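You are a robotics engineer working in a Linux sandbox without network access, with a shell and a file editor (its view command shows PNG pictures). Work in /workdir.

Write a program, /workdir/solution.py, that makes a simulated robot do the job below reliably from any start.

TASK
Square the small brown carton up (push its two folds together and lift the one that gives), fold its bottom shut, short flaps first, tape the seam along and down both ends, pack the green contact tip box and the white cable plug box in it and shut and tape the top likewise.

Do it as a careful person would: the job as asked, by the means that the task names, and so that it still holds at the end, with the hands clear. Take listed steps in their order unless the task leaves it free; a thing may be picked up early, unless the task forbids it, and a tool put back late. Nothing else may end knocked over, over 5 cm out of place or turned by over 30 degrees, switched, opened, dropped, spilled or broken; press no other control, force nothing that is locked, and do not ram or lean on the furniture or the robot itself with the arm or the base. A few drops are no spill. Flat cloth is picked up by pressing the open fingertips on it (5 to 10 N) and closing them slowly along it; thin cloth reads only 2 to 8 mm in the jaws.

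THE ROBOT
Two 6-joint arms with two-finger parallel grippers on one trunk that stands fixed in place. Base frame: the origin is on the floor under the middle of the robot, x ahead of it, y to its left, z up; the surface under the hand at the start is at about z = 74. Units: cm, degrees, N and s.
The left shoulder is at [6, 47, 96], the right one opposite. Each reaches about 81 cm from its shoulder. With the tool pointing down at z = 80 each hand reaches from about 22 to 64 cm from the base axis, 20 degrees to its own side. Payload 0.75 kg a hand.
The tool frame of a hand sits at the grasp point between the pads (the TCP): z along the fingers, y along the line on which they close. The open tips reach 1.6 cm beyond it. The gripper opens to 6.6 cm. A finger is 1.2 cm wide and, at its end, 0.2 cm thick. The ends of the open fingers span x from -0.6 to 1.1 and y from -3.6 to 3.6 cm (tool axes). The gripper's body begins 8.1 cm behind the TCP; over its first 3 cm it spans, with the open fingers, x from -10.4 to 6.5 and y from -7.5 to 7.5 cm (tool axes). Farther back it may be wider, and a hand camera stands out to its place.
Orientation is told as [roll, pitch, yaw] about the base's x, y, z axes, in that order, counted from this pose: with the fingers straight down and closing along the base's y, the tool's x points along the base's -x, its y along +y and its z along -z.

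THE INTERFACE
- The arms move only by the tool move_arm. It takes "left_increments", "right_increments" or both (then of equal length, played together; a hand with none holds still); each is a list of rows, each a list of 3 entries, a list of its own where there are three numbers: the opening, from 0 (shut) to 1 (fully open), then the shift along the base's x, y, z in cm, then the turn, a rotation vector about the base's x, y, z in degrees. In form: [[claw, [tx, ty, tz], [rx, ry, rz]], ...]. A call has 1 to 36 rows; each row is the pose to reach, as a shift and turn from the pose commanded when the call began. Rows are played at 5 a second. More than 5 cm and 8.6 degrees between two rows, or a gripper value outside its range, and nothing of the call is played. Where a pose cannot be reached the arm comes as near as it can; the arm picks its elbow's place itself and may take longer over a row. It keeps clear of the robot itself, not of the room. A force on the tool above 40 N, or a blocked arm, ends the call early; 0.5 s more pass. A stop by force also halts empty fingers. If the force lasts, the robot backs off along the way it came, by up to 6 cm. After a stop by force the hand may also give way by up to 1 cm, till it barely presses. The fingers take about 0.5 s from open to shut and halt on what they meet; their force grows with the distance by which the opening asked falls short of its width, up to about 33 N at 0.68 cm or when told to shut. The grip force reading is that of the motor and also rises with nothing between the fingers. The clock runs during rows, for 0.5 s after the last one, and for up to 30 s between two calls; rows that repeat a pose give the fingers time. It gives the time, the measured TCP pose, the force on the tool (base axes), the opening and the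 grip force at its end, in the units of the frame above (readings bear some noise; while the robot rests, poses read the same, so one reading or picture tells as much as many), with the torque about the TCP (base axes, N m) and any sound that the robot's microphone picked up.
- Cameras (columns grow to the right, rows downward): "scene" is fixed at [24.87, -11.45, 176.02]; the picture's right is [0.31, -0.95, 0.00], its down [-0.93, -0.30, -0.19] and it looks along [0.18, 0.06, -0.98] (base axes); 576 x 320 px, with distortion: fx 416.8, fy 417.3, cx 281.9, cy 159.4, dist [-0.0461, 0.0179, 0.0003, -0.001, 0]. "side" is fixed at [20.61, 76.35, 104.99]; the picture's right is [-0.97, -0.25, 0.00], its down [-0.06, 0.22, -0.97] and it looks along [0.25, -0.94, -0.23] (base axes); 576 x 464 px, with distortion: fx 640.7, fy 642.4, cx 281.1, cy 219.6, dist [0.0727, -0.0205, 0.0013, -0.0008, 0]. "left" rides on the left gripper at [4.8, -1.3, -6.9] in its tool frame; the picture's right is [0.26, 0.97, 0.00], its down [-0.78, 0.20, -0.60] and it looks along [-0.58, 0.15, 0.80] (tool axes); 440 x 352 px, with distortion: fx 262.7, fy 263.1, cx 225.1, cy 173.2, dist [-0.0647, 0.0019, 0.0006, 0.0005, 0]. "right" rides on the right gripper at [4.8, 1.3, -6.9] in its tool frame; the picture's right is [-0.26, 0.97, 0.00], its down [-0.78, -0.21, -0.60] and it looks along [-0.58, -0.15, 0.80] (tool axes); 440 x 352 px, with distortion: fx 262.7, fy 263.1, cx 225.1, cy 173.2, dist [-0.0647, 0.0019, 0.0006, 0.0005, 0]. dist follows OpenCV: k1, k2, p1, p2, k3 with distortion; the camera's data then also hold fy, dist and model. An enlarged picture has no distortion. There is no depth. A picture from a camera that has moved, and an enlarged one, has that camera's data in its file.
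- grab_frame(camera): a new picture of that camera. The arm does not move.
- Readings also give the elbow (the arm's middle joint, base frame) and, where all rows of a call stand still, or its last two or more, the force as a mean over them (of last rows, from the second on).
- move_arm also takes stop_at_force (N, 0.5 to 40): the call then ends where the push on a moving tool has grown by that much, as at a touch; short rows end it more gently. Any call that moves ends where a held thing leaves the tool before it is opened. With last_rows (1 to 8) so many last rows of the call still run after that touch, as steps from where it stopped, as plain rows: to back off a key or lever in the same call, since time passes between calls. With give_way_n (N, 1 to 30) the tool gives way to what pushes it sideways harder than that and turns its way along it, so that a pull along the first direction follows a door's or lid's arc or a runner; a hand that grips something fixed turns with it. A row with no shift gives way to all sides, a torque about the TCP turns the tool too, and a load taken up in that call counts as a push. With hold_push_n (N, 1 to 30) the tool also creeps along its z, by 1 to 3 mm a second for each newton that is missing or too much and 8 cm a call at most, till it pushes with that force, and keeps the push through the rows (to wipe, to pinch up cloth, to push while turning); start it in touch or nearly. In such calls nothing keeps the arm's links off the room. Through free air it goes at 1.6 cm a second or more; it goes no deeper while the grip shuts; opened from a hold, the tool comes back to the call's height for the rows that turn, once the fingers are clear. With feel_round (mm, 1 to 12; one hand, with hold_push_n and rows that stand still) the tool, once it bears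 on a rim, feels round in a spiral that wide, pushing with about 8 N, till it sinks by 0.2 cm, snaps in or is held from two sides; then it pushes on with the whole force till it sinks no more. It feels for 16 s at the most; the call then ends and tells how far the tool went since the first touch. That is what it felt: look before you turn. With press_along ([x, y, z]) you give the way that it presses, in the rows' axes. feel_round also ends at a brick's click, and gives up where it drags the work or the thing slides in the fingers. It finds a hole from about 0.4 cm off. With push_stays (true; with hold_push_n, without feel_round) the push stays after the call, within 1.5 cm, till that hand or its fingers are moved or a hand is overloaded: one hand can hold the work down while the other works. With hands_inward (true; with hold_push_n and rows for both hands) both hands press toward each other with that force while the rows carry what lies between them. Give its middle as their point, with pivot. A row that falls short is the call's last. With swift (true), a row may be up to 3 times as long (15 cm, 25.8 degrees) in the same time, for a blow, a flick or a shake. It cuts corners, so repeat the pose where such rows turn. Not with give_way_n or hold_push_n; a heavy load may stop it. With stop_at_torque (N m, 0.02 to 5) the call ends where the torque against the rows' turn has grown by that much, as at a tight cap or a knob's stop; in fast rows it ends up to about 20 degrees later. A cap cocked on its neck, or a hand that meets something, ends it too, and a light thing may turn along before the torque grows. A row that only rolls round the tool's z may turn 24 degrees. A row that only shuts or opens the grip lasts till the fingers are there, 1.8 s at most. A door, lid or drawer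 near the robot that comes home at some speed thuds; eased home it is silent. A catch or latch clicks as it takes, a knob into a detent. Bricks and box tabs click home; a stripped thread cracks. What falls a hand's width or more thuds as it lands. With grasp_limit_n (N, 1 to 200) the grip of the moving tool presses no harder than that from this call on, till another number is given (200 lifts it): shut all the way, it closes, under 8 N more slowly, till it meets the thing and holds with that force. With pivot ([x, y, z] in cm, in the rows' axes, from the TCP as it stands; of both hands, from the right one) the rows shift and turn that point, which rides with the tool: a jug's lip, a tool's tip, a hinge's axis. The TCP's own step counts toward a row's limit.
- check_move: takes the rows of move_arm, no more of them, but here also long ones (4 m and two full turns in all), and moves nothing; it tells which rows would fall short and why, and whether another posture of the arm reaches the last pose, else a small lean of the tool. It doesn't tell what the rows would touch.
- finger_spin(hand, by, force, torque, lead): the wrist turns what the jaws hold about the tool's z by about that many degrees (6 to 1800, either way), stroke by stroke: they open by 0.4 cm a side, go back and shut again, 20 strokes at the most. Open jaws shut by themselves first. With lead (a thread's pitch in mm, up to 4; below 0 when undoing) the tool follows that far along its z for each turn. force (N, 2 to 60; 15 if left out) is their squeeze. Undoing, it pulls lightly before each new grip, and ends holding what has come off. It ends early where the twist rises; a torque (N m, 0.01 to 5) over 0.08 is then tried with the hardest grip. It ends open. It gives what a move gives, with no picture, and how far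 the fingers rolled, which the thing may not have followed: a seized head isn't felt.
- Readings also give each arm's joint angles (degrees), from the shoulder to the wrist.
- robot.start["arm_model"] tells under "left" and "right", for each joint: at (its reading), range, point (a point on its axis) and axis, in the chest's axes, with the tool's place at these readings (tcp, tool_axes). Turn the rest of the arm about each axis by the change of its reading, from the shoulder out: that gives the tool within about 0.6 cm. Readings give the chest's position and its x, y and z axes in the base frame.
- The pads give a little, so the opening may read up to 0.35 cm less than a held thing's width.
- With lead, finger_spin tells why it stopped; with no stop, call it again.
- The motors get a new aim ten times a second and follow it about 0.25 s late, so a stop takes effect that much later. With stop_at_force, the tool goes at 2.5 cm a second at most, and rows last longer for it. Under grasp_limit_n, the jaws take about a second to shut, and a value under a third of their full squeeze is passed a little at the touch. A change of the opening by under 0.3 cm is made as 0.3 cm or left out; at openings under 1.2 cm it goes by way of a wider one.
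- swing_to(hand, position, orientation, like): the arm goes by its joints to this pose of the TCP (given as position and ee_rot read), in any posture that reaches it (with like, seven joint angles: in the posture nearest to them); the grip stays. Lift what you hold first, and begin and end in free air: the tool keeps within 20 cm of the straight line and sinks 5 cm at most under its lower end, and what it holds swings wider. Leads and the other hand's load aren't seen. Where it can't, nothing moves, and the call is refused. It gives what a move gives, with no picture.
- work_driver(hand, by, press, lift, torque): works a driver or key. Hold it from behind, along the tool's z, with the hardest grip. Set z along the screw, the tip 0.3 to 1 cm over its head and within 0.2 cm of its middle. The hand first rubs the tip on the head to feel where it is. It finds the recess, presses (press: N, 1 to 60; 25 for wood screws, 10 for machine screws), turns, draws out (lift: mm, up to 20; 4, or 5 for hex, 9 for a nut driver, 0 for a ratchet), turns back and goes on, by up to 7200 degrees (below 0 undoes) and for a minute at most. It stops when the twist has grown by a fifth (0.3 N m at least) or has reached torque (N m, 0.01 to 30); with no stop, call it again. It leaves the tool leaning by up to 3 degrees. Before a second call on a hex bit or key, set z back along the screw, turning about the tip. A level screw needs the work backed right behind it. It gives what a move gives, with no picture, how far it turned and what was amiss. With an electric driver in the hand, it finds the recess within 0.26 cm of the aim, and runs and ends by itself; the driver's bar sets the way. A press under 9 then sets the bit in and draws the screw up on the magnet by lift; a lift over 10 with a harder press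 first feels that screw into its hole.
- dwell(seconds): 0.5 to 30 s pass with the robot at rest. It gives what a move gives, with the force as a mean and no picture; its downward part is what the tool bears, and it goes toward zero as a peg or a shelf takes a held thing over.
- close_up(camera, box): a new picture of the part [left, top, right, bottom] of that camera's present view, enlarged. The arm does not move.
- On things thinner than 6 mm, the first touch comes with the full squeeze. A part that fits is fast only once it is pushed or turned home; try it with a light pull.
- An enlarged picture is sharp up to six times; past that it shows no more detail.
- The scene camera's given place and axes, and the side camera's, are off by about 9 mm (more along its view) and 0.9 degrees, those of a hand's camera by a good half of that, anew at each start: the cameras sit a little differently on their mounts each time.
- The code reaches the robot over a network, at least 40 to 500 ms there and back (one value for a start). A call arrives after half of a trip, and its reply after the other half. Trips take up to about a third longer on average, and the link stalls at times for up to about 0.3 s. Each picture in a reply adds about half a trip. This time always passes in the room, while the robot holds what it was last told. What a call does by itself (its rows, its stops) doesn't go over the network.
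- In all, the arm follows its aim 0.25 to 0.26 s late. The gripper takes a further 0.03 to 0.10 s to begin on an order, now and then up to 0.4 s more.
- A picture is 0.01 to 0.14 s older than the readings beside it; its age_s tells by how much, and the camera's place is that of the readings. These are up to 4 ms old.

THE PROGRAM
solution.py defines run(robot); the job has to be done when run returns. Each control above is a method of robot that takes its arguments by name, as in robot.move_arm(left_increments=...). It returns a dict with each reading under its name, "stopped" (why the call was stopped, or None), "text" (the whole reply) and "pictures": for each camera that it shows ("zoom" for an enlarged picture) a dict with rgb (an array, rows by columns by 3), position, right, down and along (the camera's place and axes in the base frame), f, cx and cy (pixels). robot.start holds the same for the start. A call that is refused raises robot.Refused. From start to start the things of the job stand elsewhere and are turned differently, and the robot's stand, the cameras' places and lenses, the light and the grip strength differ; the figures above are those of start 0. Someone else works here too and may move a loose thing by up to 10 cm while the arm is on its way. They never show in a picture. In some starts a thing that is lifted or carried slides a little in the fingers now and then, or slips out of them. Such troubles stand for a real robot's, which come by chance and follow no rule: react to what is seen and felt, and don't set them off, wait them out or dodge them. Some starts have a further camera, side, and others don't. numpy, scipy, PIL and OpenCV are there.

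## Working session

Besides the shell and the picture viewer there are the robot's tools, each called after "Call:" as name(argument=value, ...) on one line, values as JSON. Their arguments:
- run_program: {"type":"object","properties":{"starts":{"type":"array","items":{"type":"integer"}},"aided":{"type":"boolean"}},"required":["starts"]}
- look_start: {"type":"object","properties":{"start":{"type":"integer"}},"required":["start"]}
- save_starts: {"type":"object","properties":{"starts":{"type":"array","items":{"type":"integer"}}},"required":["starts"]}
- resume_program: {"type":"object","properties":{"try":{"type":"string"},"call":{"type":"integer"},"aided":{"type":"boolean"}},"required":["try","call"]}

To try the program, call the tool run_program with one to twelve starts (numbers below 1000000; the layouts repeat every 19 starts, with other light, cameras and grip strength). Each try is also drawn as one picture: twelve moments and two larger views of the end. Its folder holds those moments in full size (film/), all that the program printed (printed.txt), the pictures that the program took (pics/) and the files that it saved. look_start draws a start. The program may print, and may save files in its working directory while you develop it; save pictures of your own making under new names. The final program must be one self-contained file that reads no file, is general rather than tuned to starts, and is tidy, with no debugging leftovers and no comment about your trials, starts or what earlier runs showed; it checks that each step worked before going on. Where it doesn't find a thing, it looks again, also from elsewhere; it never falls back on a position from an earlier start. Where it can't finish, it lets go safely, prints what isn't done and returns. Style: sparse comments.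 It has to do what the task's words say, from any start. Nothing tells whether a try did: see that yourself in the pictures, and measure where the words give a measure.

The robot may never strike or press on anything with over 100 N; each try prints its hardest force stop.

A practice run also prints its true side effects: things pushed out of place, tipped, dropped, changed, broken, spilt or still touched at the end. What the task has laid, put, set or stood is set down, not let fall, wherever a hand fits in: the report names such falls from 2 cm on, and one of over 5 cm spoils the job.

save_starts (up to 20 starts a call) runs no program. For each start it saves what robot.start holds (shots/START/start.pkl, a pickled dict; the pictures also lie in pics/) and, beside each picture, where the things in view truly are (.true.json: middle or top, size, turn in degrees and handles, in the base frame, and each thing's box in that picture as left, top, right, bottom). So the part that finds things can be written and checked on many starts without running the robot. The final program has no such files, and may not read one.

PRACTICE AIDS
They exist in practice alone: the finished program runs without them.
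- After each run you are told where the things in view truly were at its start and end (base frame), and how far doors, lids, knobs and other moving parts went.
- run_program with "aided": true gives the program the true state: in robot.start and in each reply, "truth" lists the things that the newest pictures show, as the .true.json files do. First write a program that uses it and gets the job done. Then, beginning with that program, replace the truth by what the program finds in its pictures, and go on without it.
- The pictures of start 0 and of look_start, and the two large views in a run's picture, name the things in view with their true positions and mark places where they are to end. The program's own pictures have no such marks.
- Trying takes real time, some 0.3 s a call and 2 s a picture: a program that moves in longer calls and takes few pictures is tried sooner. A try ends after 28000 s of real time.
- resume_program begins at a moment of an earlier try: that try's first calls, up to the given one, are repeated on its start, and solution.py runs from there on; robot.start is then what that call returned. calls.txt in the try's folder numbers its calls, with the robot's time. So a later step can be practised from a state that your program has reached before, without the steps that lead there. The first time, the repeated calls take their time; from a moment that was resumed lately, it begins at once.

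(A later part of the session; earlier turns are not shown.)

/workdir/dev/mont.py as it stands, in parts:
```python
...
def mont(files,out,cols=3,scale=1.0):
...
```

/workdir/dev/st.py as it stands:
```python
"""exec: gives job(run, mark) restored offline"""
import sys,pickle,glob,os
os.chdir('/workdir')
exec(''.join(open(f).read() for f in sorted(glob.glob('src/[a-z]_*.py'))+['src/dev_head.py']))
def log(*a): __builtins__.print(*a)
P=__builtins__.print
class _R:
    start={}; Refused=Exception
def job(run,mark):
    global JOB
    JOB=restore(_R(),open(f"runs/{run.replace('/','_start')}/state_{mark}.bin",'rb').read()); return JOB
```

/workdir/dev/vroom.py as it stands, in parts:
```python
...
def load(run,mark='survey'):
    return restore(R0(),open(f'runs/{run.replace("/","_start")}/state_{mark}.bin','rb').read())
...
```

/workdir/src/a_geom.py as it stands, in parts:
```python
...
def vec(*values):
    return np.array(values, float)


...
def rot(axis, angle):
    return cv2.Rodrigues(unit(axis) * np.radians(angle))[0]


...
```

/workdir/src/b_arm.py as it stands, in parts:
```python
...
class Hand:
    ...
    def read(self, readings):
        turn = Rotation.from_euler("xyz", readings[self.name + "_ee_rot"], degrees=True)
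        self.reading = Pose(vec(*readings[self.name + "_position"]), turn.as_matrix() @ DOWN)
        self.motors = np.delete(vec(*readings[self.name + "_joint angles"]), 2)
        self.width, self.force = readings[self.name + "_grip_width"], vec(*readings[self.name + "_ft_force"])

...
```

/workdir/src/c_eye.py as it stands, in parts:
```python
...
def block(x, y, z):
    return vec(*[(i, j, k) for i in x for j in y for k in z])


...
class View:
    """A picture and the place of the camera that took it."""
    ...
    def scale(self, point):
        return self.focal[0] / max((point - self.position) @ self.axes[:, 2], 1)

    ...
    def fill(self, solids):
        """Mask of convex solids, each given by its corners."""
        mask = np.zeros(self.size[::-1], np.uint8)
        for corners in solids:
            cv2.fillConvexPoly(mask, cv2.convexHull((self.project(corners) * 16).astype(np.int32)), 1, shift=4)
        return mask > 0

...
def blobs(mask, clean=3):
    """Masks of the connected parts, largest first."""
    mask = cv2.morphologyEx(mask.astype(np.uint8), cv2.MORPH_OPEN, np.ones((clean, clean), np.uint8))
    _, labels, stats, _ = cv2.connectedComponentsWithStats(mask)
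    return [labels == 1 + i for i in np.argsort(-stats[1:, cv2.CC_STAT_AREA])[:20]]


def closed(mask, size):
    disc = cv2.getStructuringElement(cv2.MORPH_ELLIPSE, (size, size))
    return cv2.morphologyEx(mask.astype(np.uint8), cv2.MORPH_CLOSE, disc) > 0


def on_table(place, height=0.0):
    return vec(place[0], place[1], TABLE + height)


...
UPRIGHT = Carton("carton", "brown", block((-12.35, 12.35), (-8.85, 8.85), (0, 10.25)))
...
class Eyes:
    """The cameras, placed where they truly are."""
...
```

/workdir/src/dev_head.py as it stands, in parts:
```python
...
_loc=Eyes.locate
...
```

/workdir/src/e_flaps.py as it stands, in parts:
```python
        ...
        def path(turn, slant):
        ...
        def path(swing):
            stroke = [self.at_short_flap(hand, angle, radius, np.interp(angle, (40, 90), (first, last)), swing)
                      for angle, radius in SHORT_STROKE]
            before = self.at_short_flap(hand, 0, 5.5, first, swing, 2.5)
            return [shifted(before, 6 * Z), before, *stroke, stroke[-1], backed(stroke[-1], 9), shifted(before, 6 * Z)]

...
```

Call:
run_program(starts=[333679,424805,264689,318442,259468,162265,382989,611997,713686,780225,315125,200138], aided=false)

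```text
start 333679: the program ran to its end; ended at 1371 s after 567 calls; force stops 0; side effects: none; picture: runs/107_start333679/film.png
truly, at the start (base frame, cm): green contact tip box middle [46.7, 13.8, 75.7], turned 57.0 degrees; small brown carton inside top [44.1, -10.1, 82.8], turned -72.0 degrees; white cable plug box middle [58.4, 14.1, 76.2], turned 93.0 degrees; small brown carton back bottom flap middle [44.5, -27.8, 75.2], turned to 0.0 degrees (shut 90.0, open 0.0); small brown carton front bottom flap middle [39.4, -11.6, 74.2], turned to 0.0 degrees (shut 90.0, open 0.0); small brown carton left bottom flap middle [38.7, -8.2, 74.9], turned to 0.0 degrees (shut 90.0, open 0.0); small brown carton right bottom flap middle [46.0, -31.0, 74.5], turned to -0.0 degrees (shut 90.0, open 0.0); small brown carton back wall middle [53.5, -25.0, 75.2], turned to 178.0 degrees (shut 90.0, open 0.0); small brown carton left wall middle [47.3, -5.4, 74.9], turned to 2.0 degrees (shut 90.0, open 0.0); small brown carton right wall middle [54.6, -28.3, 74.5], turned to 2.0 degrees (shut 90.0, open 0.0); small brown carton back top flap middle [62.4, -22.1, 75.2], turned to 0.0 degrees (shut 90.0, open 0.0); small brown carton front top flap middle [57.3, -5.9, 74.2], turned to 0.0 degrees (shut 90.0, open 0.0); small brown carton left top flap middle [55.8, -2.7, 74.9], turned to 0.0 degrees (shut 90.0, open 0.0); small brown carton right top flap middle [63.1, -25.6, 74.5], turned to -0.0 degrees (shut 90.0, open 0.0)
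truly, at the end (base frame, cm): small brown carton middle [40.6, -19.8, 79.2], turned 131.0 degrees; green contact tip box middle [50.0, -11.3, 76.5], turned 130.0 degrees; small brown carton inside top [47.1, -14.1, 74.8], turned 131.0 degrees; white cable plug box middle [44.5, -16.9, 77.0], turned 131.0 degrees
truly, parts that move: small brown carton back bottom flap turns from 90 (shut) to 0 (open) degrees: 0 at the start, -2.6 to 90.3 on the way, 90 at the end; small brown carton front bottom flap turns from 90 (shut) to 0 (open) degrees: 0 at the start, -1.5 to 90.3 on the way, 90 at the end; small brown carton left bottom flap turns from 90 (shut) to 0 (open) degrees: 0 at the start, 0 to 120.2 on the way, 89.7 at the end; small brown carton right bottom flap turns from 90 (shut) to 0 (open) degrees: -0 at the start, -0.3 to 112.9 on the way, 89.7 at the end; small brown carton back wall turns from 90 (shut) to 0 (open) degrees: 178 at the start, 45 to 178 on the way, 90.2 at the end; small brown carton left wall turns from 90 (shut) to 0 (open) degrees: 2 at the start, 2 to 135 on the way, 89.8 at the end; small brown carton right wall turns from 90 (shut) to 0 (open) degrees: 2 at the start, 2 to 135 on the way, 89.8 at the end; small brown carton back top flap turns from 90 (shut) to 0 (open) degrees: 0 at the start, -0.4 to 90.3 on the way, 90.3 at the end
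The carton is packed, shut and taped.

start 424805: the program ran to its end; ended at 1236 s after 575 calls; force stops 0; side effects: none; picture: runs/107_start424805/film.png
truly, at the start (base frame, cm): green contact tip box middle [48.6, 15.7, 75.7], turned 107.0 degrees; small brown carton inside top [49.5, -16.7, 82.8], turned -91.0 degrees; white cable plug box middle [63.1, 6.2, 76.2], turned -92.0 degrees; small brown carton back bottom flap middle [44.2, -33.6, 75.2], turned to 0.0 degrees (shut 90.0, open 0.0); small brown carton right bottom flap middle [44.5, -37.1, 74.5], turned to -0.0 degrees (shut 90.0, open 0.0); small brown carton back wall middle [53.6, -33.8, 75.2], turned to 178.0 degrees (shut 90.0, open 0.0); small brown carton right wall middle [53.5, -37.3, 74.5], turned to 2.0 degrees (shut 90.0, open 0.0); small brown carton front bottom flap middle [44.5, -16.6, 74.2], turned to 0.0 degrees (shut 90.0, open 0.0); small brown carton left bottom flap middle [45.0, -13.1, 74.9], turned to 0.0 degrees (shut 90.0, open 0.0); small brown carton back top flap middle [63.0, -34.0, 75.2], turned to 0.0 degrees (shut 90.0, open 0.0); small brown carton right top flap middle [62.5, -37.5, 74.5], turned to -0.0 degrees (shut 90.0, open 0.0); small brown carton left wall middle [54.0, -13.3, 74.9], turned to 2.0 degrees (shut 90.0, open 0.0); small brown carton front top flap middle [63.3, -17.0, 74.2], turned to 0.0 degrees (shut 90.0, open 0.0); small brown carton left top flap middle [63.0, -13.5, 74.9], turned to 0.0 degrees (shut 90.0, open 0.0); red tape gun middle [54.8, -59.8, 76.9], turned -13.0 degrees; folded orange t-shirt middle [61.0, 41.6, 76.9], turned -89.0 degrees
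truly, at the end (base frame, cm): small brown carton middle [41.5, -18.7, 79.2], turned 132.0 degrees; green contact tip box middle [50.6, -10.4, 76.5], turned 133.0 degrees; small brown carton inside top [47.9, -12.9, 74.8], turned 132.0 degrees; white cable plug box middle [45.4, -16.0, 77.0], turned -48.0 degrees
truly, parts that move: small brown carton back bottom flap turns from 90 (shut) to 0 (open) degrees: 0 at the start, -3.3 to 90.3 on the way, 90 at the end; small brown carton right bottom flap turns from 90 (shut) to 0 (open) degrees: -0 at the start, -0.1 to 118.2 on the way, 89.7 at the end; small brown carton back wall turns from 90 (shut) to 0 (open) degrees: 178 at the start, 45 to 178 on the way, 91.2 at the end; small brown carton right wall turns from 90 (shut) to 0 (open) degrees: 2 at the start, 2 to 135 on the way, 88.8 at the end; small brown carton front bottom flap turns from 90 (shut) to 0 (open) degrees: 0 at the start, -0.2 to 90.3 on the way, 90 at the end; small brown carton left bottom flap turns from 90 (shut) to 0 (open) degrees: 0 at the start, 0 to 118.8 on the way, 89.7 at the end; small brown carton back top flap turns from 90 (shut) to 0 (open) degrees: 0 at the start, -1.8 to 90.3 on the way, 90.3 at the end; small brown carton right top flap turns from 90 (shut) to 0 (open) degrees: -0 at the start, -0 to 119 on the way, 90 at the end
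The carton is packed, shut and taped.

start 264689: the program ran to its end; ended at 1261 s after 542 calls; force stops 0; side effects: none; picture: runs/107_start264689/film.png
truly, at the start (base frame, cm): small brown carton middle [46.1, -7.1, 74.2], turned -90.0 degrees; green contact tip box middle [40.8, 17.8, 75.7], turned 77.0 degrees; small brown carton inside top [41.7, -7.1, 82.8], turned -90.0 degrees; white cable plug box middle [56.5, 21.0, 76.2], turned -20.0 degrees; small brown carton back bottom flap middle [36.9, -24.2, 75.2], turned to 0.0 degrees (shut 90.0, open 0.0); small brown carton left bottom flap middle [37.1, -3.7, 74.9], turned to 0.0 degrees (shut 90.0, open 0.0); small brown carton front bottom flap middle [36.8, -7.2, 74.2], turned to 0.0 degrees (shut 90.0, open 0.0); small brown carton left wall middle [46.1, -3.6, 74.9], turned to 2.0 degrees (shut 90.0, open 0.0); small brown carton back wall middle [46.3, -24.1, 75.2], turned to 178.0 degrees (shut 90.0, open 0.0); small brown carton left top flap middle [55.1, -3.5, 74.9], turned to 0.0 degrees (shut 90.0, open 0.0); small brown carton back top flap middle [55.6, -24.0, 75.2], turned to 0.0 degrees (shut 90.0, open 0.0); small brown carton front top flap middle [55.5, -7.1, 74.2], turned to 0.0 degrees (shut 90.0, open 0.0)
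truly, at the end (base frame, cm): small brown carton middle [32.8, -21.4, 79.2], turned 132.0 degrees; green contact tip box middle [42.3, -12.6, 76.5], turned 133.0 degrees; small brown carton inside top [39.3, -15.6, 74.8], turned 132.0 degrees; white cable plug box middle [36.7, -18.1, 77.0], turned -48.0 degrees; red tape gun middle [46.9, -54.3, 76.9], turned 9.0 degrees; folded orange t-shirt middle [51.0, 46.6, 76.9], turned -89.0 degrees
truly, parts that move: small brown carton back bottom flap turns from 90 (shut) to 0 (open) degrees: 0 at the start, -2.6 to 90.3 on the way, 90 at the end; small brown carton left bottom flap turns from 90 (shut) to 0 (open) degrees: 0 at the start, 0 to 119.4 on the way, 89.7 at the end; small brown carton front bottom flap turns from 90 (shut) to 0 (open) degrees: 0 at the start, -0.7 to 90.3 on the way, 90 at the end; small brown carton left wall turns from 90 (shut) to 0 (open) degrees: 2 at the start, 2 to 135 on the way, 88.4 at the end; small brown carton back wall turns from 90 (shut) to 0 (open) degrees: 178 at the start, 45 to 178 on the way, 91.6 at the end; small brown carton left top flap turns from 90 (shut) to 0 (open) degrees: 0 at the start, 0 to 119 on the way, 90 at the end; small brown carton back top flap turns from 90 (shut) to 0 (open) degrees: 0 at the start, -1.1 to 90.3 on the way, 90.3 at the end; small brown carton front top flap turns from 90 (shut) to 0 (open) degrees: 0 at the start, -2.3 to 90.3 on the way, 90.2 at the end
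The carton is packed, shut and taped.

start 318442: the program ran to its end; ended at 1301 s after 567 calls; force stops 0; side effects: none; picture: runs/107_start318442/film.png
truly, at the start (base frame, cm): green contact tip box middle [36.7, 11.3, 75.7], turned 149.0 degrees; small brown carton inside top [41.6, -26.4, 82.8], turned -94.0 degrees; white cable plug box middle [56.5, 13.4, 76.2], turned 59.0 degrees; folded orange t-shirt middle [51.0, 41.6, 76.9], turned -89.0 degrees; small brown carton back bottom flap middle [35.5, -43.1, 75.2], turned to 0.0 degrees (shut 90.0, open 0.0); folded orange t-shirt middle [51.6, 40.8, 74.9], turned -91.0 degrees; small brown carton front bottom flap middle [36.7, -26.1, 74.2], turned to 0.0 degrees (shut 90.0, open 0.0); small brown carton back wall middle [44.9, -43.7, 75.2], turned to 178.0 degrees (shut 90.0, open 0.0); small brown carton left bottom flap middle [37.3, -22.6, 74.9], turned to 0.0 degrees (shut 90.0, open 0.0); small brown carton right bottom flap middle [35.7, -46.6, 74.5], turned to -0.0 degrees (shut 90.0, open 0.0); small brown carton left wall middle [46.3, -23.2, 74.9], turned to 2.0 degrees (shut 90.0, open 0.0); small brown carton back top flap middle [54.2, -44.3, 75.2], turned to 0.0 degrees (shut 90.0, open 0.0); small brown carton front top flap middle [55.4, -27.4, 74.2], turned to 0.0 degrees (shut 90.0, open 0.0); small brown carton left top flap middle [55.2, -23.9, 74.9], turned to 0.0 degrees (shut 90.0, open 0.0); red tape gun middle [47.9, -60.8, 76.9], turned -24.0 degrees
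truly, at the end (base frame, cm): small brown carton middle [32.9, -21.6, 79.2], turned 130.0 degrees; green contact tip box middle [42.4, -13.0, 76.5], turned 129.0 degrees; small brown carton inside top [39.5, -16.0, 74.8], turned 130.0 degrees; white cable plug box middle [37.0, -18.5, 77.0], turned 130.0 degrees; red tape gun middle [49.6, -61.3, 76.9], turned -24.0 degrees
truly, parts that move: small brown carton back bottom flap turns from 90 (shut) to 0 (open) degrees: 0 at the start, -3.1 to 90.3 on the way, 90 at the end; small brown carton front bottom flap turns from 90 (shut) to 0 (open) degrees: 0 at the start, -0.4 to 90.3 on the way, 90 at the end; small brown carton back wall turns from 90 (shut) to 0 (open) degrees: 178 at the start, 45 to 178 on the way, 90.8 at the end; small brown carton left bottom flap turns from 90 (shut) to 0 (open) degrees: 0 at the start, 0 to 119.5 on the way, 89.7 at the end; small brown carton right bottom flap turns from 90 (shut) to 0 (open) degrees: -0 at the start, -0 to 114.4 on the way, 89.7 at the end; small brown carton left wall turns from 90 (shut) to 0 (open) degrees: 2 at the start, 2 to 135 on the way, 89.2 at the end; small brown carton back top flap turns from 90 (shut) to 0 (open) degrees: 0 at the start, -1.5 to 90.3 on the way, 90.3 at the end; small brown carton front top flap turns from 90 (shut) to 0 (open) degrees: 0 at the start, -1.3 to 90.3 on the way, 90 at the end
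The carton is packed, shut and taped.

start 259468: the program ran to its end; ended at 1094 s after 552 calls; force stops 0; side effects: none; picture: runs/107_start259468/film.png
truly, at the start (base frame, cm): small brown carton middle [42.5, -26.7, 74.2], turned -103.0 degrees; green contact tip box middle [38.2, 9.6, 75.7], turned 139.0 degrees; small brown carton inside top [38.2, -25.8, 82.8], turned -103.0 degrees; white cable plug box middle [54.9, 1.2, 76.2], turned -30.0 degrees; small brown carton left bottom flap middle [34.5, -21.4, 74.9], turned to 0.0 degrees (shut 90.0, open 0.0); small brown carton back bottom flap middle [29.7, -41.3, 75.2], turned to 0.0 degrees (shut 90.0, open 0.0); small brown carton back wall middle [38.8, -43.3, 75.2], turned to 178.0 degrees (shut 90.0, open 0.0); small brown carton left wall middle [43.3, -23.3, 74.9], turned to 2.0 degrees (shut 90.0, open 0.0); small brown carton right bottom flap middle [29.3, -44.8, 74.5], turned to -0.0 degrees (shut 90.0, open 0.0); small brown carton front bottom flap middle [33.4, -24.7, 74.2], turned to 0.0 degrees (shut 90.0, open 0.0); small brown carton right wall middle [38.1, -46.8, 74.5], turned to 2.0 degrees (shut 90.0, open 0.0); small brown carton back top flap middle [48.0, -45.4, 75.2], turned to 0.0 degrees (shut 90.0, open 0.0); small brown carton right top flap middle [46.8, -48.7, 74.5], turned to -0.0 degrees (shut 90.0, open 0.0); small brown carton front top flap middle [51.7, -28.8, 74.2], turned to 0.0 degrees (shut 90.0, open 0.0); small brown carton left top flap middle [52.1, -25.3, 74.9], turned to 0.0 degrees (shut 90.0, open 0.0); folded orange t-shirt middle [51.0, 36.6, 76.9], turned -89.0 degrees
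truly, at the end (base frame, cm): small brown carton middle [33.0, -21.5, 79.2], turned 132.0 degrees; green contact tip box middle [42.4, -12.9, 76.5], turned 133.0 degrees; small brown carton inside top [39.5, -15.8, 74.8], turned 132.0 degrees; white cable plug box middle [36.8, -18.1, 77.0], turned -49.0 degrees
truly, parts that move: small brown carton left bottom flap turns from 90 (shut) to 0 (open) degrees: 0 at the start, 0 to 118.1 on the way, 89.7 at the end; small brown carton back bottom flap turns from 90 (shut) to 0 (open) degrees: 0 at the start, -2.5 to 90.3 on the way, 90 at the end; small brown carton back wall turns from 90 (shut) to 0 (open) degrees: 178 at the start, 45 to 178 on the way, 91 at the end; small brown carton left wall turns from 90 (shut) to 0 (open) degrees: 2 at the start, 2 to 135 on the way, 89 at the end; small brown carton right bottom flap turns from 90 (shut) to 0 (open) degrees: -0 at the start, -0.6 to 117.9 on the way, 89.7 at the end; small brown carton front bottom flap turns from 90 (shut) to 0 (open) degrees: 0 at the start, 0 to 90.3 on the way, 90 at the end; small brown carton right wall turns from 90 (shut) to 0 (open) degrees: 2 at the start, 2 to 135 on the way, 89 at the end; small brown carton back top flap turns from 90 (shut) to 0 (open) degrees: 0 at the start, -1.5 to 90.3 on the way, 90.3 at the end
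The carton is packed, shut and taped.

start 162265: the program ran to its end; ended at 1217 s after 552 calls; force stops 0; side effects: none; picture: runs/107_start162265/film.png
truly, at the start (base frame, cm): small brown carton middle [51.0, -16.0, 74.2], turned -90.0 degrees; green contact tip box middle [41.3, 15.6, 75.7], turned 108.0 degrees; small brown carton inside top [46.5, -16.0, 82.8], turned -90.0 degrees; white cable plug box middle [55.7, 9.4, 76.2], turned -78.0 degrees; small brown carton left bottom flap middle [42.0, -12.5, 74.9], turned to 0.0 degrees (shut 90.0, open 0.0); small brown carton front bottom flap middle [41.6, -16.0, 74.2], turned to 0.0 degrees (shut 90.0, open 0.0); small brown carton left wall middle [51.0, -12.5, 74.9], turned to 2.0 degrees (shut 90.0, open 0.0); small brown carton back bottom flap middle [41.6, -33.0, 75.2], turned to 0.0 degrees (shut 90.0, open 0.0); small brown carton right bottom flap middle [42.0, -36.5, 74.5], turned to -0.0 degrees (shut 90.0, open 0.0); small brown carton back wall middle [51.0, -33.0, 75.2], turned to 178.0 degrees (shut 90.0, open 0.0); small brown carton left top flap middle [60.0, -12.5, 74.9], turned to 0.0 degrees (shut 90.0, open 0.0); folded orange t-shirt middle [56.0, 46.6, 76.9], turned -89.0 degrees; small brown carton front top flap middle [60.4, -16.0, 74.2], turned to 0.0 degrees (shut 90.0, open 0.0); folded orange t-shirt middle [56.6, 45.8, 74.9], turned -91.0 degrees; small brown carton back top flap middle [60.4, -33.0, 75.2], turned to 0.0 degrees (shut 90.0, open 0.0)
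truly, at the end (base frame, cm): small brown carton middle [36.2, -21.0, 79.2], turned 131.0 degrees; green contact tip box middle [45.1, -12.5, 76.5], turned 134.0 degrees; small brown carton inside top [42.7, -15.3, 74.8], turned 131.0 degrees; white cable plug box middle [39.9, -18.3, 77.0], turned -48.0 degrees
truly, parts that move: small brown carton left bottom flap turns from 90 (shut) to 0 (open) degrees: 0 at the start, 0 to 119.5 on the way, 89.7 at the end; small brown carton front bottom flap turns from 90 (shut) to 0 (open) degrees: 0 at the start, -0.6 to 90.3 on the way, 90 at the end; small brown carton left wall turns from 90 (shut) to 0 (open) degrees: 2 at the start, 2 to 135 on the way, 88.6 at the end; small brown carton back bottom flap turns from 90 (shut) to 0 (open) degrees: 0 at the start, -2.6 to 90.3 on the way, 90 at the end; small brown carton right bottom flap turns from 90 (shut) to 0 (open) degrees: -0 at the start, -0 to 116.2 on the way, 89.7 at the end; small brown carton back wall turns from 90 (shut) to 0 (open) degrees: 178 at the start, 45 to 178 on the way, 91.4 at the end; small brown carton left top flap turns from 90 (shut) to 0 (open) degrees: 0 at the start, 0 to 118.7 on the way, 90 at the end; small brown carton front top flap turns from 90 (shut) to 0 (open) degrees: 0 at the start, -5.8 to 90.3 on the way, 90.1 at the end
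The carton is packed, shut and taped.

start 382989: the program ran to its end; ended at 1315 s after 669 calls; force stops 1, the hardest at 40 N; side effects: none; picture: runs/107_start382989/film.png
truly, at the start (base frame, cm): small brown carton middle [52.7, -16.5, 74.2], turned -105.0 degrees; green contact tip box middle [38.6, 15.8, 75.7], turned 153.0 degrees; small brown carton inside top [48.4, -15.3, 82.8], turned -105.0 degrees; white cable plug box middle [54.5, 16.6, 76.2], turned -166.0 degrees; small brown carton back bottom flap middle [39.2, -30.5, 75.2], turned to 0.0 degrees (shut 90.0, open 0.0); small brown carton right bottom flap middle [38.7, -34.0, 74.5], turned to -0.0 degrees (shut 90.0, open 0.0); small brown carton front bottom flap middle [43.7, -14.1, 74.2], turned to 0.0 degrees (shut 90.0, open 0.0); small brown carton left bottom flap middle [45.0, -10.8, 74.9], turned to 0.0 degrees (shut 90.0, open 0.0); small brown carton back wall middle [48.3, -32.9, 75.2], turned to 178.0 degrees (shut 90.0, open 0.0); small brown carton left wall middle [53.6, -13.1, 74.9], turned to 2.0 degrees (shut 90.0, open 0.0); small brown carton back top flap middle [57.4, -35.4, 75.2], turned to 0.0 degrees (shut 90.0, open 0.0); small brown carton front top flap middle [61.8, -19.0, 74.2], turned to 0.0 degrees (shut 90.0, open 0.0); small brown carton left top flap middle [62.3, -15.5, 74.9], turned to 0.0 degrees (shut 90.0, open 0.0); folded orange t-shirt middle [51.0, 41.6, 76.9], turned -89.0 degrees; folded orange t-shirt middle [51.6, 40.8, 74.9], turned -91.0 degrees
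truly, at the end (base frame, cm): small brown carton middle [32.2, -21.9, 79.2], turned 131.0 degrees; green contact tip box middle [41.9, -13.7, 76.5], turned 134.0 degrees; small brown carton inside top [38.8, -16.2, 74.8], turned 131.0 degrees; white cable plug box middle [36.0, -18.9, 77.0], turned 132.0 degrees
truly, parts that move: small brown carton back bottom flap turns from 90 (shut) to 0 (open) degrees: 0 at the start, -2.6 to 90.3 on the way, 90 at the end; small brown carton right bottom flap turns from 90 (shut) to 0 (open) degrees: -0 at the start, -0.1 to 113.4 on the way, 89.7 at the end; small brown carton front bottom flap turns from 90 (shut) to 0 (open) degrees: 0 at the start, -0.4 to 90.3 on the way, 90 at the end; small brown carton left bottom flap turns from 90 (shut) to 0 (open) degrees: 0 at the start, 0 to 118.2 on the way, 89.7 at the end; small brown carton back wall turns from 90 (shut) to 0 (open) degrees: 178 at the start, 45 to 178 on the way, 90.3 at the end; small brown carton left wall turns from 90 (shut) to 0 (open) degrees: 2 at the start, 2 to 135 on the way, 89.7 at the end; small brown carton back top flap turns from 90 (shut) to 0 (open) degrees: 0 at the start, -0.7 to 90.3 on the way, 90.3 at the end; small brown carton front top flap turns from 90 (shut) to 0 (open) degrees: 0 at the start, -0.7 to 90.3 on the way, 90.2 at the end
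Trying again: the arm was stopped: stopped in row 3 (right hand): the force on the tool passed its limit at 40 N (the readings are from after the stop); the commanded pose is now the measured one.
The carton is packed, shut and taped.

start 611997: the program ran to its end; ended at 1269 s after 637 calls; force stops 0; side effects: none; picture: runs/107_start611997/film.png
truly, at the start (base frame, cm): small brown carton middle [42.6, -12.7, 74.2], turned -75.0 degrees; green contact tip box middle [42.8, 25.3, 75.7], turned 3.0 degrees; small brown carton inside top [38.3, -13.9, 82.8], turned -75.0 degrees; white cable plug box middle [55.4, 13.8, 76.2], turned 111.0 degrees; small brown carton left bottom flap middle [33.0, -11.6, 74.9], turned to 0.0 degrees (shut 90.0, open 0.0); small brown carton front bottom flap middle [33.5, -15.1, 74.2], turned to 0.0 degrees (shut 90.0, open 0.0); small brown carton left wall middle [41.7, -9.3, 74.9], turned to 2.0 degrees (shut 90.0, open 0.0); small brown carton left top flap middle [50.4, -7.0, 74.9], turned to 0.0 degrees (shut 90.0, open 0.0); small brown carton back bottom flap middle [37.9, -31.6, 75.2], turned to 0.0 degrees (shut 90.0, open 0.0); small brown carton front top flap middle [51.7, -10.3, 74.2], turned to 0.0 degrees (shut 90.0, open 0.0); small brown carton back wall middle [47.0, -29.1, 75.2], turned to 178.0 degrees (shut 90.0, open 0.0); small brown carton right bottom flap middle [39.2, -34.9, 74.5], turned to -0.0 degrees (shut 90.0, open 0.0); small brown carton right wall middle [47.9, -32.6, 74.5], turned to 2.0 degrees (shut 90.0, open 0.0); small brown carton back top flap middle [56.0, -26.7, 75.2], turned to 0.0 degrees (shut 90.0, open 0.0); small brown carton right top flap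 middle [56.6, -30.2, 74.5], turned to -0.0 degrees (shut 90.0, open 0.0)
truly, at the end (base frame, cm): small brown carton middle [33.3, -21.5, 79.2], turned 132.0 degrees; green contact tip box middle [43.0, -13.2, 76.5], turned -48.0 degrees; small brown carton inside top [39.8, -15.7, 74.8], turned 132.0 degrees; white cable plug box middle [37.3, -18.4, 77.0], turned 131.0 degrees; folded orange t-shirt middle [51.0, 51.6, 76.9], turned -89.0 degrees; folded orange t-shirt middle [51.6, 50.8, 74.9], turned -91.0 degrees
truly, parts that move: small brown carton left bottom flap turns from 90 (shut) to 0 (open) degrees: 0 at the start, 0 to 118.7 on the way, 89.7 at the end; small brown carton front bottom flap turns from 90 (shut) to 0 (open) degrees: 0 at the start, -0.2 to 90.3 on the way, 90 at the end; small brown carton left wall turns from 90 (shut) to 0 (open) degrees: 2 at the start, 2 to 135 on the way, 89.4 at the end; small brown carton left top flap turns from 90 (shut) to 0 (open) degrees: 0 at the start, 0 to 118.8 on the way, 90 at the end; small brown carton back bottom flap turns from 90 (shut) to 0 (open) degrees: 0 at the start, -2.5 to 90.3 on the way, 90 at the end; small brown carton front top flap turns from 90 (shut) to 0 (open) degrees: 0 at the start, -1.1 to 90.3 on the way, 89.9 at the end; small brown carton back wall turns from 90 (shut) to 0 (open) degrees: 178 at the start, 45 to 178 on the way, 90.6 at the end; small brown carton right bottom flap turns from 90 (shut) to 0 (open) degrees: -0 at the start, -0.2 to 114.3 on the way, 89.7 at the end
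The carton is packed, shut and taped.

start 713686: the program ran to its end; ended at 1138 s after 566 calls; force stops 0; side effects: none; picture: runs/107_start713686/film.png
truly, at the start (base frame, cm): small brown carton middle [48.9, -16.8, 74.2], turned -89.0 degrees; green contact tip box middle [37.9, 17.2, 75.7], turned 162.0 degrees; small brown carton inside top [44.4, -16.9, 82.8], turned -89.0 degrees; white cable plug box middle [54.4, 11.9, 76.2], turned 53.0 degrees; small brown carton left bottom flap middle [39.8, -13.4, 74.9], turned to 0.0 degrees (shut 90.0, open 0.0); small brown carton front bottom flap middle [39.5, -16.9, 74.2], turned to 0.0 degrees (shut 90.0, open 0.0); small brown carton left wall middle [48.8, -13.3, 74.9], turned to 2.0 degrees (shut 90.0, open 0.0); small brown carton back bottom flap middle [39.8, -33.9, 75.2], turned to 0.0 degrees (shut 90.0, open 0.0); small brown carton back wall middle [49.2, -33.7, 75.2], turned to 178.0 degrees (shut 90.0, open 0.0); small brown carton left top flap middle [57.8, -13.1, 74.9], turned to 0.0 degrees (shut 90.0, open 0.0); small brown carton front top flap middle [58.3, -16.6, 74.2], turned to 0.0 degrees (shut 90.0, open 0.0); small brown carton back top flap middle [58.6, -33.6, 75.2], turned to 0.0 degrees (shut 90.0, open 0.0)
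truly, at the end (base frame, cm): small brown carton middle [33.1, -21.2, 79.2], turned 133.0 degrees; green contact tip box middle [42.3, -12.4, 76.5], turned 135.0 degrees; small brown carton inside top [39.5, -15.3, 74.8], turned 133.0 degrees; white cable plug box middle [37.1, -18.1, 77.0], turned -49.0 degrees; red tape gun middle [47.1, -57.9, 76.9], turned 11.0 degrees; folded orange t-shirt middle [51.0, 46.6, 76.9], turned -89.0 degrees
truly, parts that move: small brown carton left bottom flap turns from 90 (shut) to 0 (open) degrees: 0 at the start, 0 to 119.6 on the way, 89.7 at the end; small brown carton front bottom flap turns from 90 (shut) to 0 (open) degrees: 0 at the start, -0.4 to 90.3 on the way, 90 at the end; small brown carton left wall turns from 90 (shut) to 0 (open) degrees: 2 at the start, 2 to 135 on the way, 88.8 at the end; small brown carton back bottom flap turns from 90 (shut) to 0 (open) degrees: 0 at the start, -2.6 to 90.3 on the way, 90 at the end; small brown carton back wall turns from 90 (shut) to 0 (open) degrees: 178 at the start, 45 to 178 on the way, 91.2 at the end; small brown carton left top flap turns from 90 (shut) to 0 (open) degrees: 0 at the start, 0 to 118.7 on the way, 90 at the end; small brown carton front top flap turns from 90 (shut) to 0 (open) degrees: 0 at the start, -1.1 to 90.3 on the way, 90.2 at the end; small brown carton back top flap turns from 90 (shut) to 0 (open) degrees: 0 at the start, -2.1 to 90.3 on the way, 90.3 at the end
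The carton is packed, shut and taped.

start 780225: the program ran to its end; ended at 1418 s after 615 calls; force stops 0; side effects: none; picture: runs/107_start780225/film.png
truly, at the start (base frame, cm): green contact tip box middle [40.5, 10.5, 75.7], turned 66.0 degrees; small brown carton inside top [43.4, -14.3, 82.8], turned -79.0 degrees; white cable plug box middle [58.4, 18.2, 76.2], turned 133.0 degrees; small brown carton left bottom flap middle [38.2, -11.7, 74.9], turned to 0.0 degrees (shut 90.0, open 0.0); small brown carton front bottom flap middle [38.6, -15.3, 74.2], turned to 0.0 degrees (shut 90.0, open 0.0); small brown carton back bottom flap middle [41.9, -31.9, 75.2], turned to 0.0 degrees (shut 90.0, open 0.0); folded orange t-shirt middle [56.0, 46.6, 76.9], turned -89.0 degrees; small brown carton left wall middle [47.1, -9.9, 74.9], turned to 2.0 degrees (shut 90.0, open 0.0); folded orange t-shirt middle [56.6, 45.8, 74.9], turned -91.0 degrees; small brown carton right bottom flap middle [43.0, -35.3, 74.5], turned to -0.0 degrees (shut 90.0, open 0.0); small brown carton back wall middle [51.1, -30.0, 75.2], turned to 178.0 degrees (shut 90.0, open 0.0); small brown carton right wall middle [51.8, -33.5, 74.5], turned to 2.0 degrees (shut 90.0, open 0.0); small brown carton left top flap middle [55.9, -8.2, 74.9], turned to 0.0 degrees (shut 90.0, open 0.0); small brown carton front top flap middle [57.0, -11.5, 74.2], turned to 0.0 degrees (shut 90.0, open 0.0); small brown carton back top flap middle [60.3, -28.2, 75.2], turned to 0.0 degrees (shut 90.0, open 0.0)
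truly, at the end (base frame, cm): small brown carton middle [36.4, -20.1, 79.2], turned 131.0 degrees; green contact tip box middle [45.9, -11.9, 76.5], turned 131.0 degrees; small brown carton inside top [43.0, -14.4, 74.8], turned 131.0 degrees; white cable plug box middle [40.4, -17.2, 77.0], turned 130.0 degrees
truly, parts that move: small brown carton left bottom flap turns from 90 (shut) to 0 (open) degrees: 0 at the start, 0 to 117.4 on the way, 89.7 at the end; small brown carton front bottom flap turns from 90 (shut) to 0 (open) degrees: 0 at the start, 0 to 90.3 on the way, 90 at the end; small brown carton back bottom flap turns from 90 (shut) to 0 (open) degrees: 0 at the start, -2.7 to 90.3 on the way, 90 at the end; small brown carton left wall turns from 90 (shut) to 0 (open) degrees: 2 at the start, 2 to 135 on the way, 88.9 at the end; small brown carton right bottom flap turns from 90 (shut) to 0 (open) degrees: -0 at the start, -0.3 to 118.1 on the way, 89.7 at the end; small brown carton back wall turns from 90 (shut) to 0 (open) degrees: 178 at the start, 45 to 178 on the way, 91.1 at the end; small brown carton right wall turns from 90 (shut) to 0 (open) degrees: 2 at the start, 2 to 135 on the way, 88.9 at the end; small brown carton left top flap turns from 90 (shut) to 0 (open) degrees: 0 at the start, 0 to 119 on the way, 90 at the end
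Trying again: a thing slipped out of the fingers.
Trying again: cannot take hold of the tape gun.
The carton is packed, shut and taped.

start 315125: the program ran to its end; ended at 1442 s after 722 calls; force stops 0; side effects: none; picture: runs/107_start315125/film.png
truly, at the start (base frame, cm): small brown carton middle [49.6, -15.4, 74.2], turned -103.0 degrees; green contact tip box middle [36.6, 8.1, 75.7], turned 41.0 degrees; small brown carton inside top [45.3, -14.4, 82.8], turned -103.0 degrees; white cable plug box middle [55.5, 4.6, 76.2], turned -23.0 degrees; small brown carton back bottom flap middle [36.7, -29.9, 75.2], turned to 0.0 degrees (shut 90.0, open 0.0); small brown carton right bottom flap middle [36.3, -33.4, 74.5], turned to -0.0 degrees (shut 90.0, open 0.0); small brown carton back wall middle [45.8, -32.0, 75.2], turned to 178.0 degrees (shut 90.0, open 0.0); small brown carton front bottom flap middle [40.5, -13.3, 74.2], turned to 0.0 degrees (shut 90.0, open 0.0); small brown carton back top flap middle [55.0, -34.1, 75.2], turned to 0.0 degrees (shut 90.0, open 0.0); small brown carton left bottom flap middle [41.6, -10.0, 74.9], turned to 0.0 degrees (shut 90.0, open 0.0); small brown carton left wall middle [50.4, -12.0, 74.9], turned to 2.0 degrees (shut 90.0, open 0.0); small brown carton front top flap middle [58.8, -17.5, 74.2], turned to 0.0 degrees (shut 90.0, open 0.0); small brown carton left top flap middle [59.2, -14.0, 74.9], turned to 0.0 degrees (shut 90.0, open 0.0); red tape gun middle [48.6, -59.0, 76.9], turned -14.0 degrees; folded orange t-shirt middle [51.0, 41.6, 76.9], turned -89.0 degrees; folded orange t-shirt middle [51.6, 40.8, 74.9], turned -91.0 degrees
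truly, at the end (base frame, cm): small brown carton middle [33.7, -22.8, 79.2], turned 132.0 degrees; green contact tip box middle [43.3, -14.3, 76.5], turned -48.0 degrees; small brown carton inside top [40.2, -17.1, 74.8], turned 132.0 degrees; white cable plug box middle [37.3, -20.0, 77.0], turned -48.0 degrees; folded orange t-shirt middle [51.0, 41.6, 76.9], turned -89.0 degrees; red tape gun middle [51.3, -58.8, 76.9], turned -13.0 degrees
truly, parts that move: small brown carton back bottom flap turns from 90 (shut) to 0 (open) degrees: 0 at the start, -2.5 to 90.3 on the way, 90 at the end; small brown carton right bottom flap turns from 90 (shut) to 0 (open) degrees: -0 at the start, -1 to 114.1 on the way, 89.7 at the end; small brown carton back wall turns from 90 (shut) to 0 (open) degrees: 178 at the start, 45 to 178 on the way, 90.9 at the end; small brown carton front bottom flap turns from 90 (shut) to 0 (open) degrees: 0 at the start, 0 to 90.3 on the way, 90 at the end; small brown carton back top flap turns from 90 (shut) to 0 (open) degrees: 0 at the start, -0.9 to 90.3 on the way, 90.3 at the end; small brown carton left bottom flap turns from 90 (shut) to 0 (open) degrees: 0 at the start, 0 to 119.1 on the way, 89.7 at the end; small brown carton left wall turns from 90 (shut) to 0 (open) degrees: 2 at the start, 2 to 135 on the way, 89.1 at the end; small brown carton front top flap turns from 90 (shut) to 0 (open) degrees: 0 at the start, -1 to 90.3 on the way, 89.7 at the end
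Trying again: no tape is heard to come off the roll.
The carton is packed, shut and taped.

start 200138: the program ran to its end; ended at 1057 s after 558 calls; force stops 0; side effects: none; picture: runs/107_start200138/film.png
truly, at the start (base frame, cm): small brown carton middle [36.2, -7.4, 74.2], turned -84.0 degrees; green contact tip box middle [37.4, 21.5, 75.7], turned 102.0 degrees; small brown carton inside top [31.7, -7.8, 82.8], turned -84.0 degrees; white cable plug box middle [49.2, 14.2, 76.2], turned -141.0 degrees; small brown carton left wall middle [35.8, -3.9, 74.9], turned to 2.0 degrees (shut 90.0, open 0.0); small brown carton left bottom flap middle [26.9, -4.8, 74.9], turned to 0.0 degrees (shut 90.0, open 0.0); small brown carton front bottom flap middle [26.8, -8.3, 74.2], turned to 0.0 degrees (shut 90.0, open 0.0); small brown carton back wall middle [37.9, -24.3, 75.2], turned to 178.0 degrees (shut 90.0, open 0.0); small brown carton left top flap middle [44.8, -3.0, 74.9], turned to 0.0 degrees (shut 90.0, open 0.0); small brown carton front top flap middle [45.5, -6.5, 74.2], turned to 0.0 degrees (shut 90.0, open 0.0); small brown carton back bottom flap middle [28.5, -25.2, 75.2], turned to 0.0 degrees (shut 90.0, open 0.0); small brown carton back top flap middle [47.2, -23.4, 75.2], turned to 0.0 degrees (shut 90.0, open 0.0); carton leaflet middle [71.0, -21.0, 87.3], turned -90.0 degrees
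truly, at the end (base frame, cm): small brown carton middle [32.2, -4.5, 79.2], turned 97.0 degrees; green contact tip box middle [44.8, -2.6, 76.5], turned 98.0 degrees; small brown carton inside top [40.8, -3.4, 74.8], turned 97.0 degrees; white cable plug box middle [37.3, -4.1, 77.0], turned 97.0 degrees; folded orange t-shirt middle [46.0, 46.6, 76.9], turned -89.0 degrees; red tape gun middle [45.0, -54.7, 76.9], turned 0.0 degrees; folded orange t-shirt middle [46.6, 45.8, 74.9], turned -91.0 degrees
truly, parts that move: small brown carton left wall turns from 90 (shut) to 0 (open) degrees: 2 at the start, 2 to 135 on the way, 88.2 at the end; small brown carton left bottom flap turns from 90 (shut) to 0 (open) degrees: 0 at the start, 0 to 118.7 on the way, 89.8 at the end; small brown carton front bottom flap turns from 90 (shut) to 0 (open) degrees: 0 at the start, -0.7 to 90.3 on the way, 90.1 at the end; small brown carton back wall turns from 90 (shut) to 0 (open) degrees: 178 at the start, 45 to 178 on the way, 91.8 at the end; small brown carton left top flap turns from 90 (shut) to 0 (open) degrees: 0 at the start, 0 to 0 on the way, 0 at the end; small brown carton front top flap turns from 90 (shut) to 0 (open) degrees: 0 at the start, -1.5 to 2.8 on the way, -1.4 at the end; small brown carton back bottom flap turns from 90 (shut) to 0 (open) degrees: 0 at the start, -2.5 to 90.3 on the way, 90 at the end; small brown carton back top flap turns from 90 (shut) to 0 (open) degrees: 0 at the start, -2.1 to 2.3 on the way, -1.4 at the end
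Trying again: a box is not to be seen in the carton.
Trying again: cannot find the white cable plug box.
Trying again: cannot find the white cable plug box.
Trying again: cannot find the white cable plug box.
Trying again: the left hand cannot reach its work.
Stopped: the left hand cannot reach its work. Not done: packing the two boxes, folding the top shut, taping the top, putting the tape gun back.
```

```bash
cd /workdir
ls runs/107_start200138/pics | grep png | tail -60 | tr '\n' ' '; cat dev/pics.py; tail -130 runs/107_start200138/calls.txt | cut -c1-90 | head -70
```

```text
504_left.png 506_left.png 508_left.png 509_zoom.png 510_scene.png 511_zoom.png 513_left.png 514_zoom.png 516_left.png 518_left.png 520_left.png 521_zoom.png 526_zoom.png 527_zoom.png 528_zoom.png 529_zoom.png 531_left.png 532_zoom.png 534_scene.png 535_zoom.png 537_left.png 538_zoom.png 540_left.png 542_left.png 544_left.png 545_zoom.png 546_scene.png 547_zoom.png 549_left.png 550_zoom.png 552_left.png 554_left.png 556_left.png 557_zoom.png 562_zoom.png 563_zoom.png 564_zoom.png 565_zoom.png 567_left.png 568_zoom.png 570_scene.png 571_zoom.png 573_left.png 574_zoom.png 576_left.png 578_left.png 580_left.png 581_zoom.png 582_scene.png 583_zoom.png 585_left.png 586_zoom.png 588_left.png 590_left.png 592_left.png 593_zoom.png 598_zoom.png 599_zoom.png 600_zoom.png 601_zoom.png #!/usr/bin/env python3
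"""pics.py RUN/s:n ... : montage by call numbers from several tries; C=cols S=scale"""
import sys,glob,os
sys.path.insert(0,'/workdir/dev'); from mont import mont
def pic(run,n):
    d='/workdir/runs/'+run.replace('/','_start')
    calls=[l for l in open(d+'/calls.txt')]
    pics=sorted((f for f in glob.glob(d+'/pics/*.png') if not os.path.basename(f).startswith('000')),key=lambda f:int(os.path.basename(f).split('_')[0]))
    shots=[int(l.split()[0].rstrip(':')) for l in calls if 'grab_frame' in l or 'close_up' in l]
    shots=shots[len(shots)-len(pics):] if len(shots)>len(pics) else shots
    return pics[min(range(len(shots)),key=lambda i:abs(shots[i]-int(n)))]
if __name__=='__main__':
    mont([pic(*a.split(':')) for a in sys.argv[1:]],'/workdir/m1.png',int(os.environ.get('C',3)),float(os.environ.get('S',.7)))
429 839.7 s move_arm
430 839.8 s grab_frame
431 840.4 s close_up
432 843.0 s move_arm
433 843.2 s grab_frame
434 847.7 s move_arm
435 847.8 s grab_frame
436 853.4 s move_arm
437 853.4 s grab_frame
438 854.0 s close_up
439 856.3 s move_arm
440 858.5 s move_arm
441 860.5 s move_arm
442 865.8 s move_arm
443 865.9 s close_up
444 866.1 s close_up
445 866.2 s close_up
446 866.4 s close_up
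447 872.2 s move_arm
448 872.3 s grab_frame
449 872.4 s close_up
450 878.6 s move_arm
451 878.7 s grab_frame
452 879.3 s close_up
453 882.1 s move_arm
454 882.2 s grab_frame
455 882.9 s close_up
456 885.5 s move_arm
457 885.5 s grab_frame
458 890.1 s move_arm
459 890.1 s grab_frame
460 895.7 s move_arm
461 895.8 s grab_frame
462 896.4 s close_up
463 896.5 s grab_frame
464 897.2 s close_up
465 901.0 s move_arm
466 901.1 s grab_frame
467 901.7 s close_up
468 904.3 s move_arm
469 904.4 s grab_frame
470 909.0 s move_arm
471 909.0 s grab_frame
472 914.6 s move_arm
473 914.7 s grab_frame
474 915.3 s close_up
475 917.6 s move_arm
476 919.7 s move_arm
477 921.7 s move_arm
478 927.1 s move_arm
479 927.1 s close_up
480 927.3 s close_up
481 927.4 s close_up
482 927.6 s close_up
483 933.4 s move_arm
484 933.5 s grab_frame
485 933.6 s close_up
486 939.6 s move_arm
487 939.7 s grab_frame
488 940.3 s close_up
489 943.2 s move_arm
490 943.2 s grab_frame
491 943.8 s close_up
492 946.5 s move_arm
493 946.5 s grab_frame
494 951.0 s move_arm
495 951.1 s grab_frame
496 956.5 s move_arm
497 956.6 s grab_frame
498 957.2 s close_up
```

```bash
cd /workdir; cat dev/mont.py; python3 - <<'E'
import sys; sys.path.insert(0,'dev')
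from mont import mont
d='runs/107_start200138/pics/'
mont([d+'601_zoom.png',d+'570_scene.png',d+'567_left.png',d+'573_left.png'],'m1.png',2,1.0)
E
```

```text
import sys
from PIL import Image, ImageDraw
def mont(files,out,cols=3,scale=1.0):
    ims=[Image.open(f).convert('RGB') for f in files]
    ims=[i.resize((int(i.width*scale),int(i.height*scale)),Image.LANCZOS) for i in ims]
    w=max(i.width for i in ims);h=max(i.height for i in ims)
    rows=(len(ims)+cols-1)//cols
    W=Image.new('RGB',(w*cols,h*rows))
    d=ImageDraw.Draw(W)
    for k,i in enumerate(ims):
        W.paste(i,((k%cols)*w,(k//cols)*h))
        d.text(((k%cols)*w+3,(k//cols)*h+3),files[k].split('/')[-1],fill=(255,255,0))
    W.save(out)
if __name__=='__main__':
    mont(sys.argv[4:],sys.argv[1],int(sys.argv[2]),float(sys.argv[3]))
```

View /workdir/m1.png

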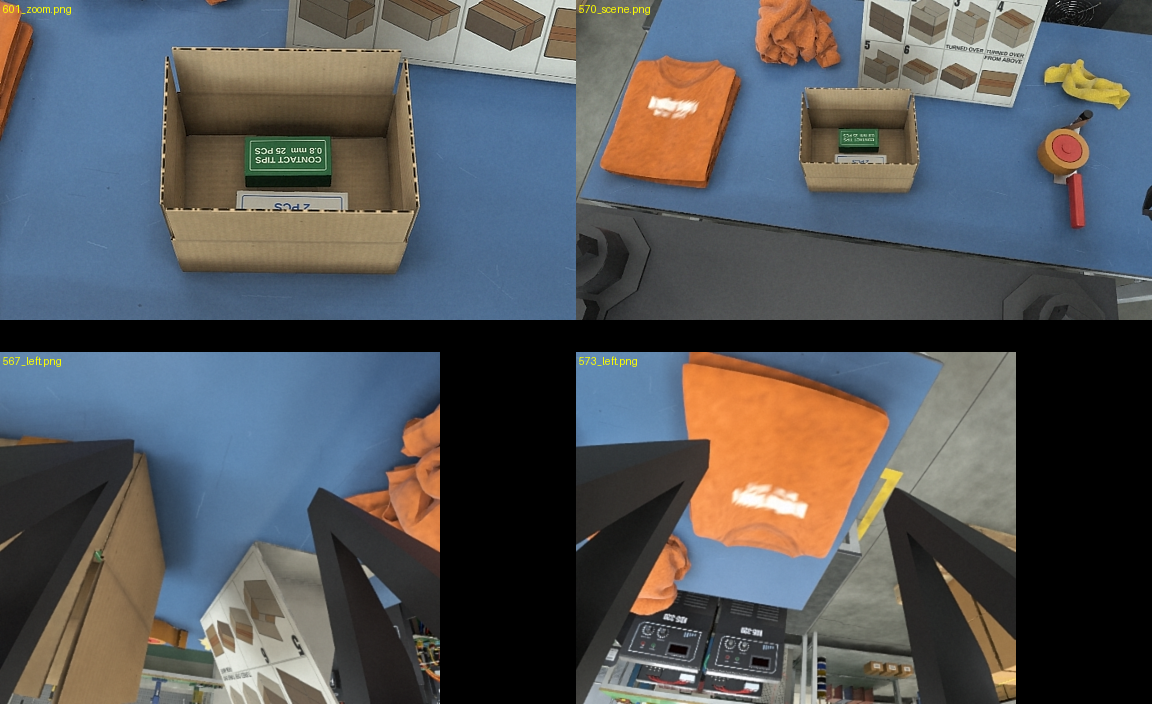

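```bash
cd /workdir; grep -h "inside white" runs/10[0-6]_start*/log.txt | awk '{print int($NF)}' | sort -n | uniq -c | tr '\n' ';'; echo;  grep -h "inside green" runs/10[0-6]_start*/log.txt | awk '{print int($NF)}' | sort -n | uniq -c | tr '\n' ';'; echo; cat runs/107_start200138/pics/601_zoom.json | head -c 900; echo; cat > /tmp/ip.py <<'E'
exec(open('/workdir/dev/st.py').read())
from PIL import Image
d='runs/107_start200138/pics/601_zoom'
J=json.load(open(d+'.json')); J['rgb']=np.array(Image.open(d+'.png').convert('RGB'))
v=View(J); c=v.colours
E_=Eyes.__new__(Eyes); E_.calibrated=True; E_.arms=type('A',(),{'robot':type('R',(),{'truth':[],'n':0})})()
p=_loc(E_,UPRIGHT,vec(40.8,-3.4,-83,0,0,0,0,0),[v]); P(p)
place=p if p is not None else vec(40.8,-3.4,-83,0,0,0,0,0)
op=v.fill([block((-11,11),(-7.5,7.5),(10.25,))@rot(Z,place[2]).T+on_table(place)])
pale=c.warmth<0.55*np.median(c.warmth[op]); P(np.median(c.warmth[op]))
shows=pale&(c.light>50)&~closed(c.green,25)
px=v.scale(on_table(place,4))**-2
P([b.sum()*px for b in blobs(shows&op,5)])
im=J['rgb'].copy(); im[shows&op]=(255,0,255); im[op&~cv2.erode(op.astype(np.uint8),np.ones((3,3))).astype(bool)]=(255,255,0)
Image.fromarray(im).resize((1152,640)).save('m1.png')
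E
python3 /tmp/ip.py
```

```text
     29 0;     15 1;      3 2;      2 22;      1 34;      1 36;      1 38;      1 40;      1 43;      1 46;      2 49;      1 52;      4 54;      3 55;      2 56;      1 57;      1 58;      2 59;      1 61;      2 62;      1 63;      1 65;      5 68;      5 69;      1 70;      2 71;      2 72;      1 73;
     58 0;      1 35;      1 43;      1 44;      2 49;      2 50;      1 51;     10 52;      9 53;     14 54;      5 55;      1 56;
{"position": [0.29, -8.81, 172.38], "right": [0.1535, -0.9882, 0.0], "down": [-0.9158, -0.1422, -0.3756], "along": [0.3712, 0.0576, -0.9268], "f": 898.2, "cx": 286.5, "cy": 202.1, "age_s": 0.064}
[ 39.88  -2.72 -81.93  -1.9    0.     0.     0.     0.  ]
0.2317648
[np.float64(25.88485103609154)]
```

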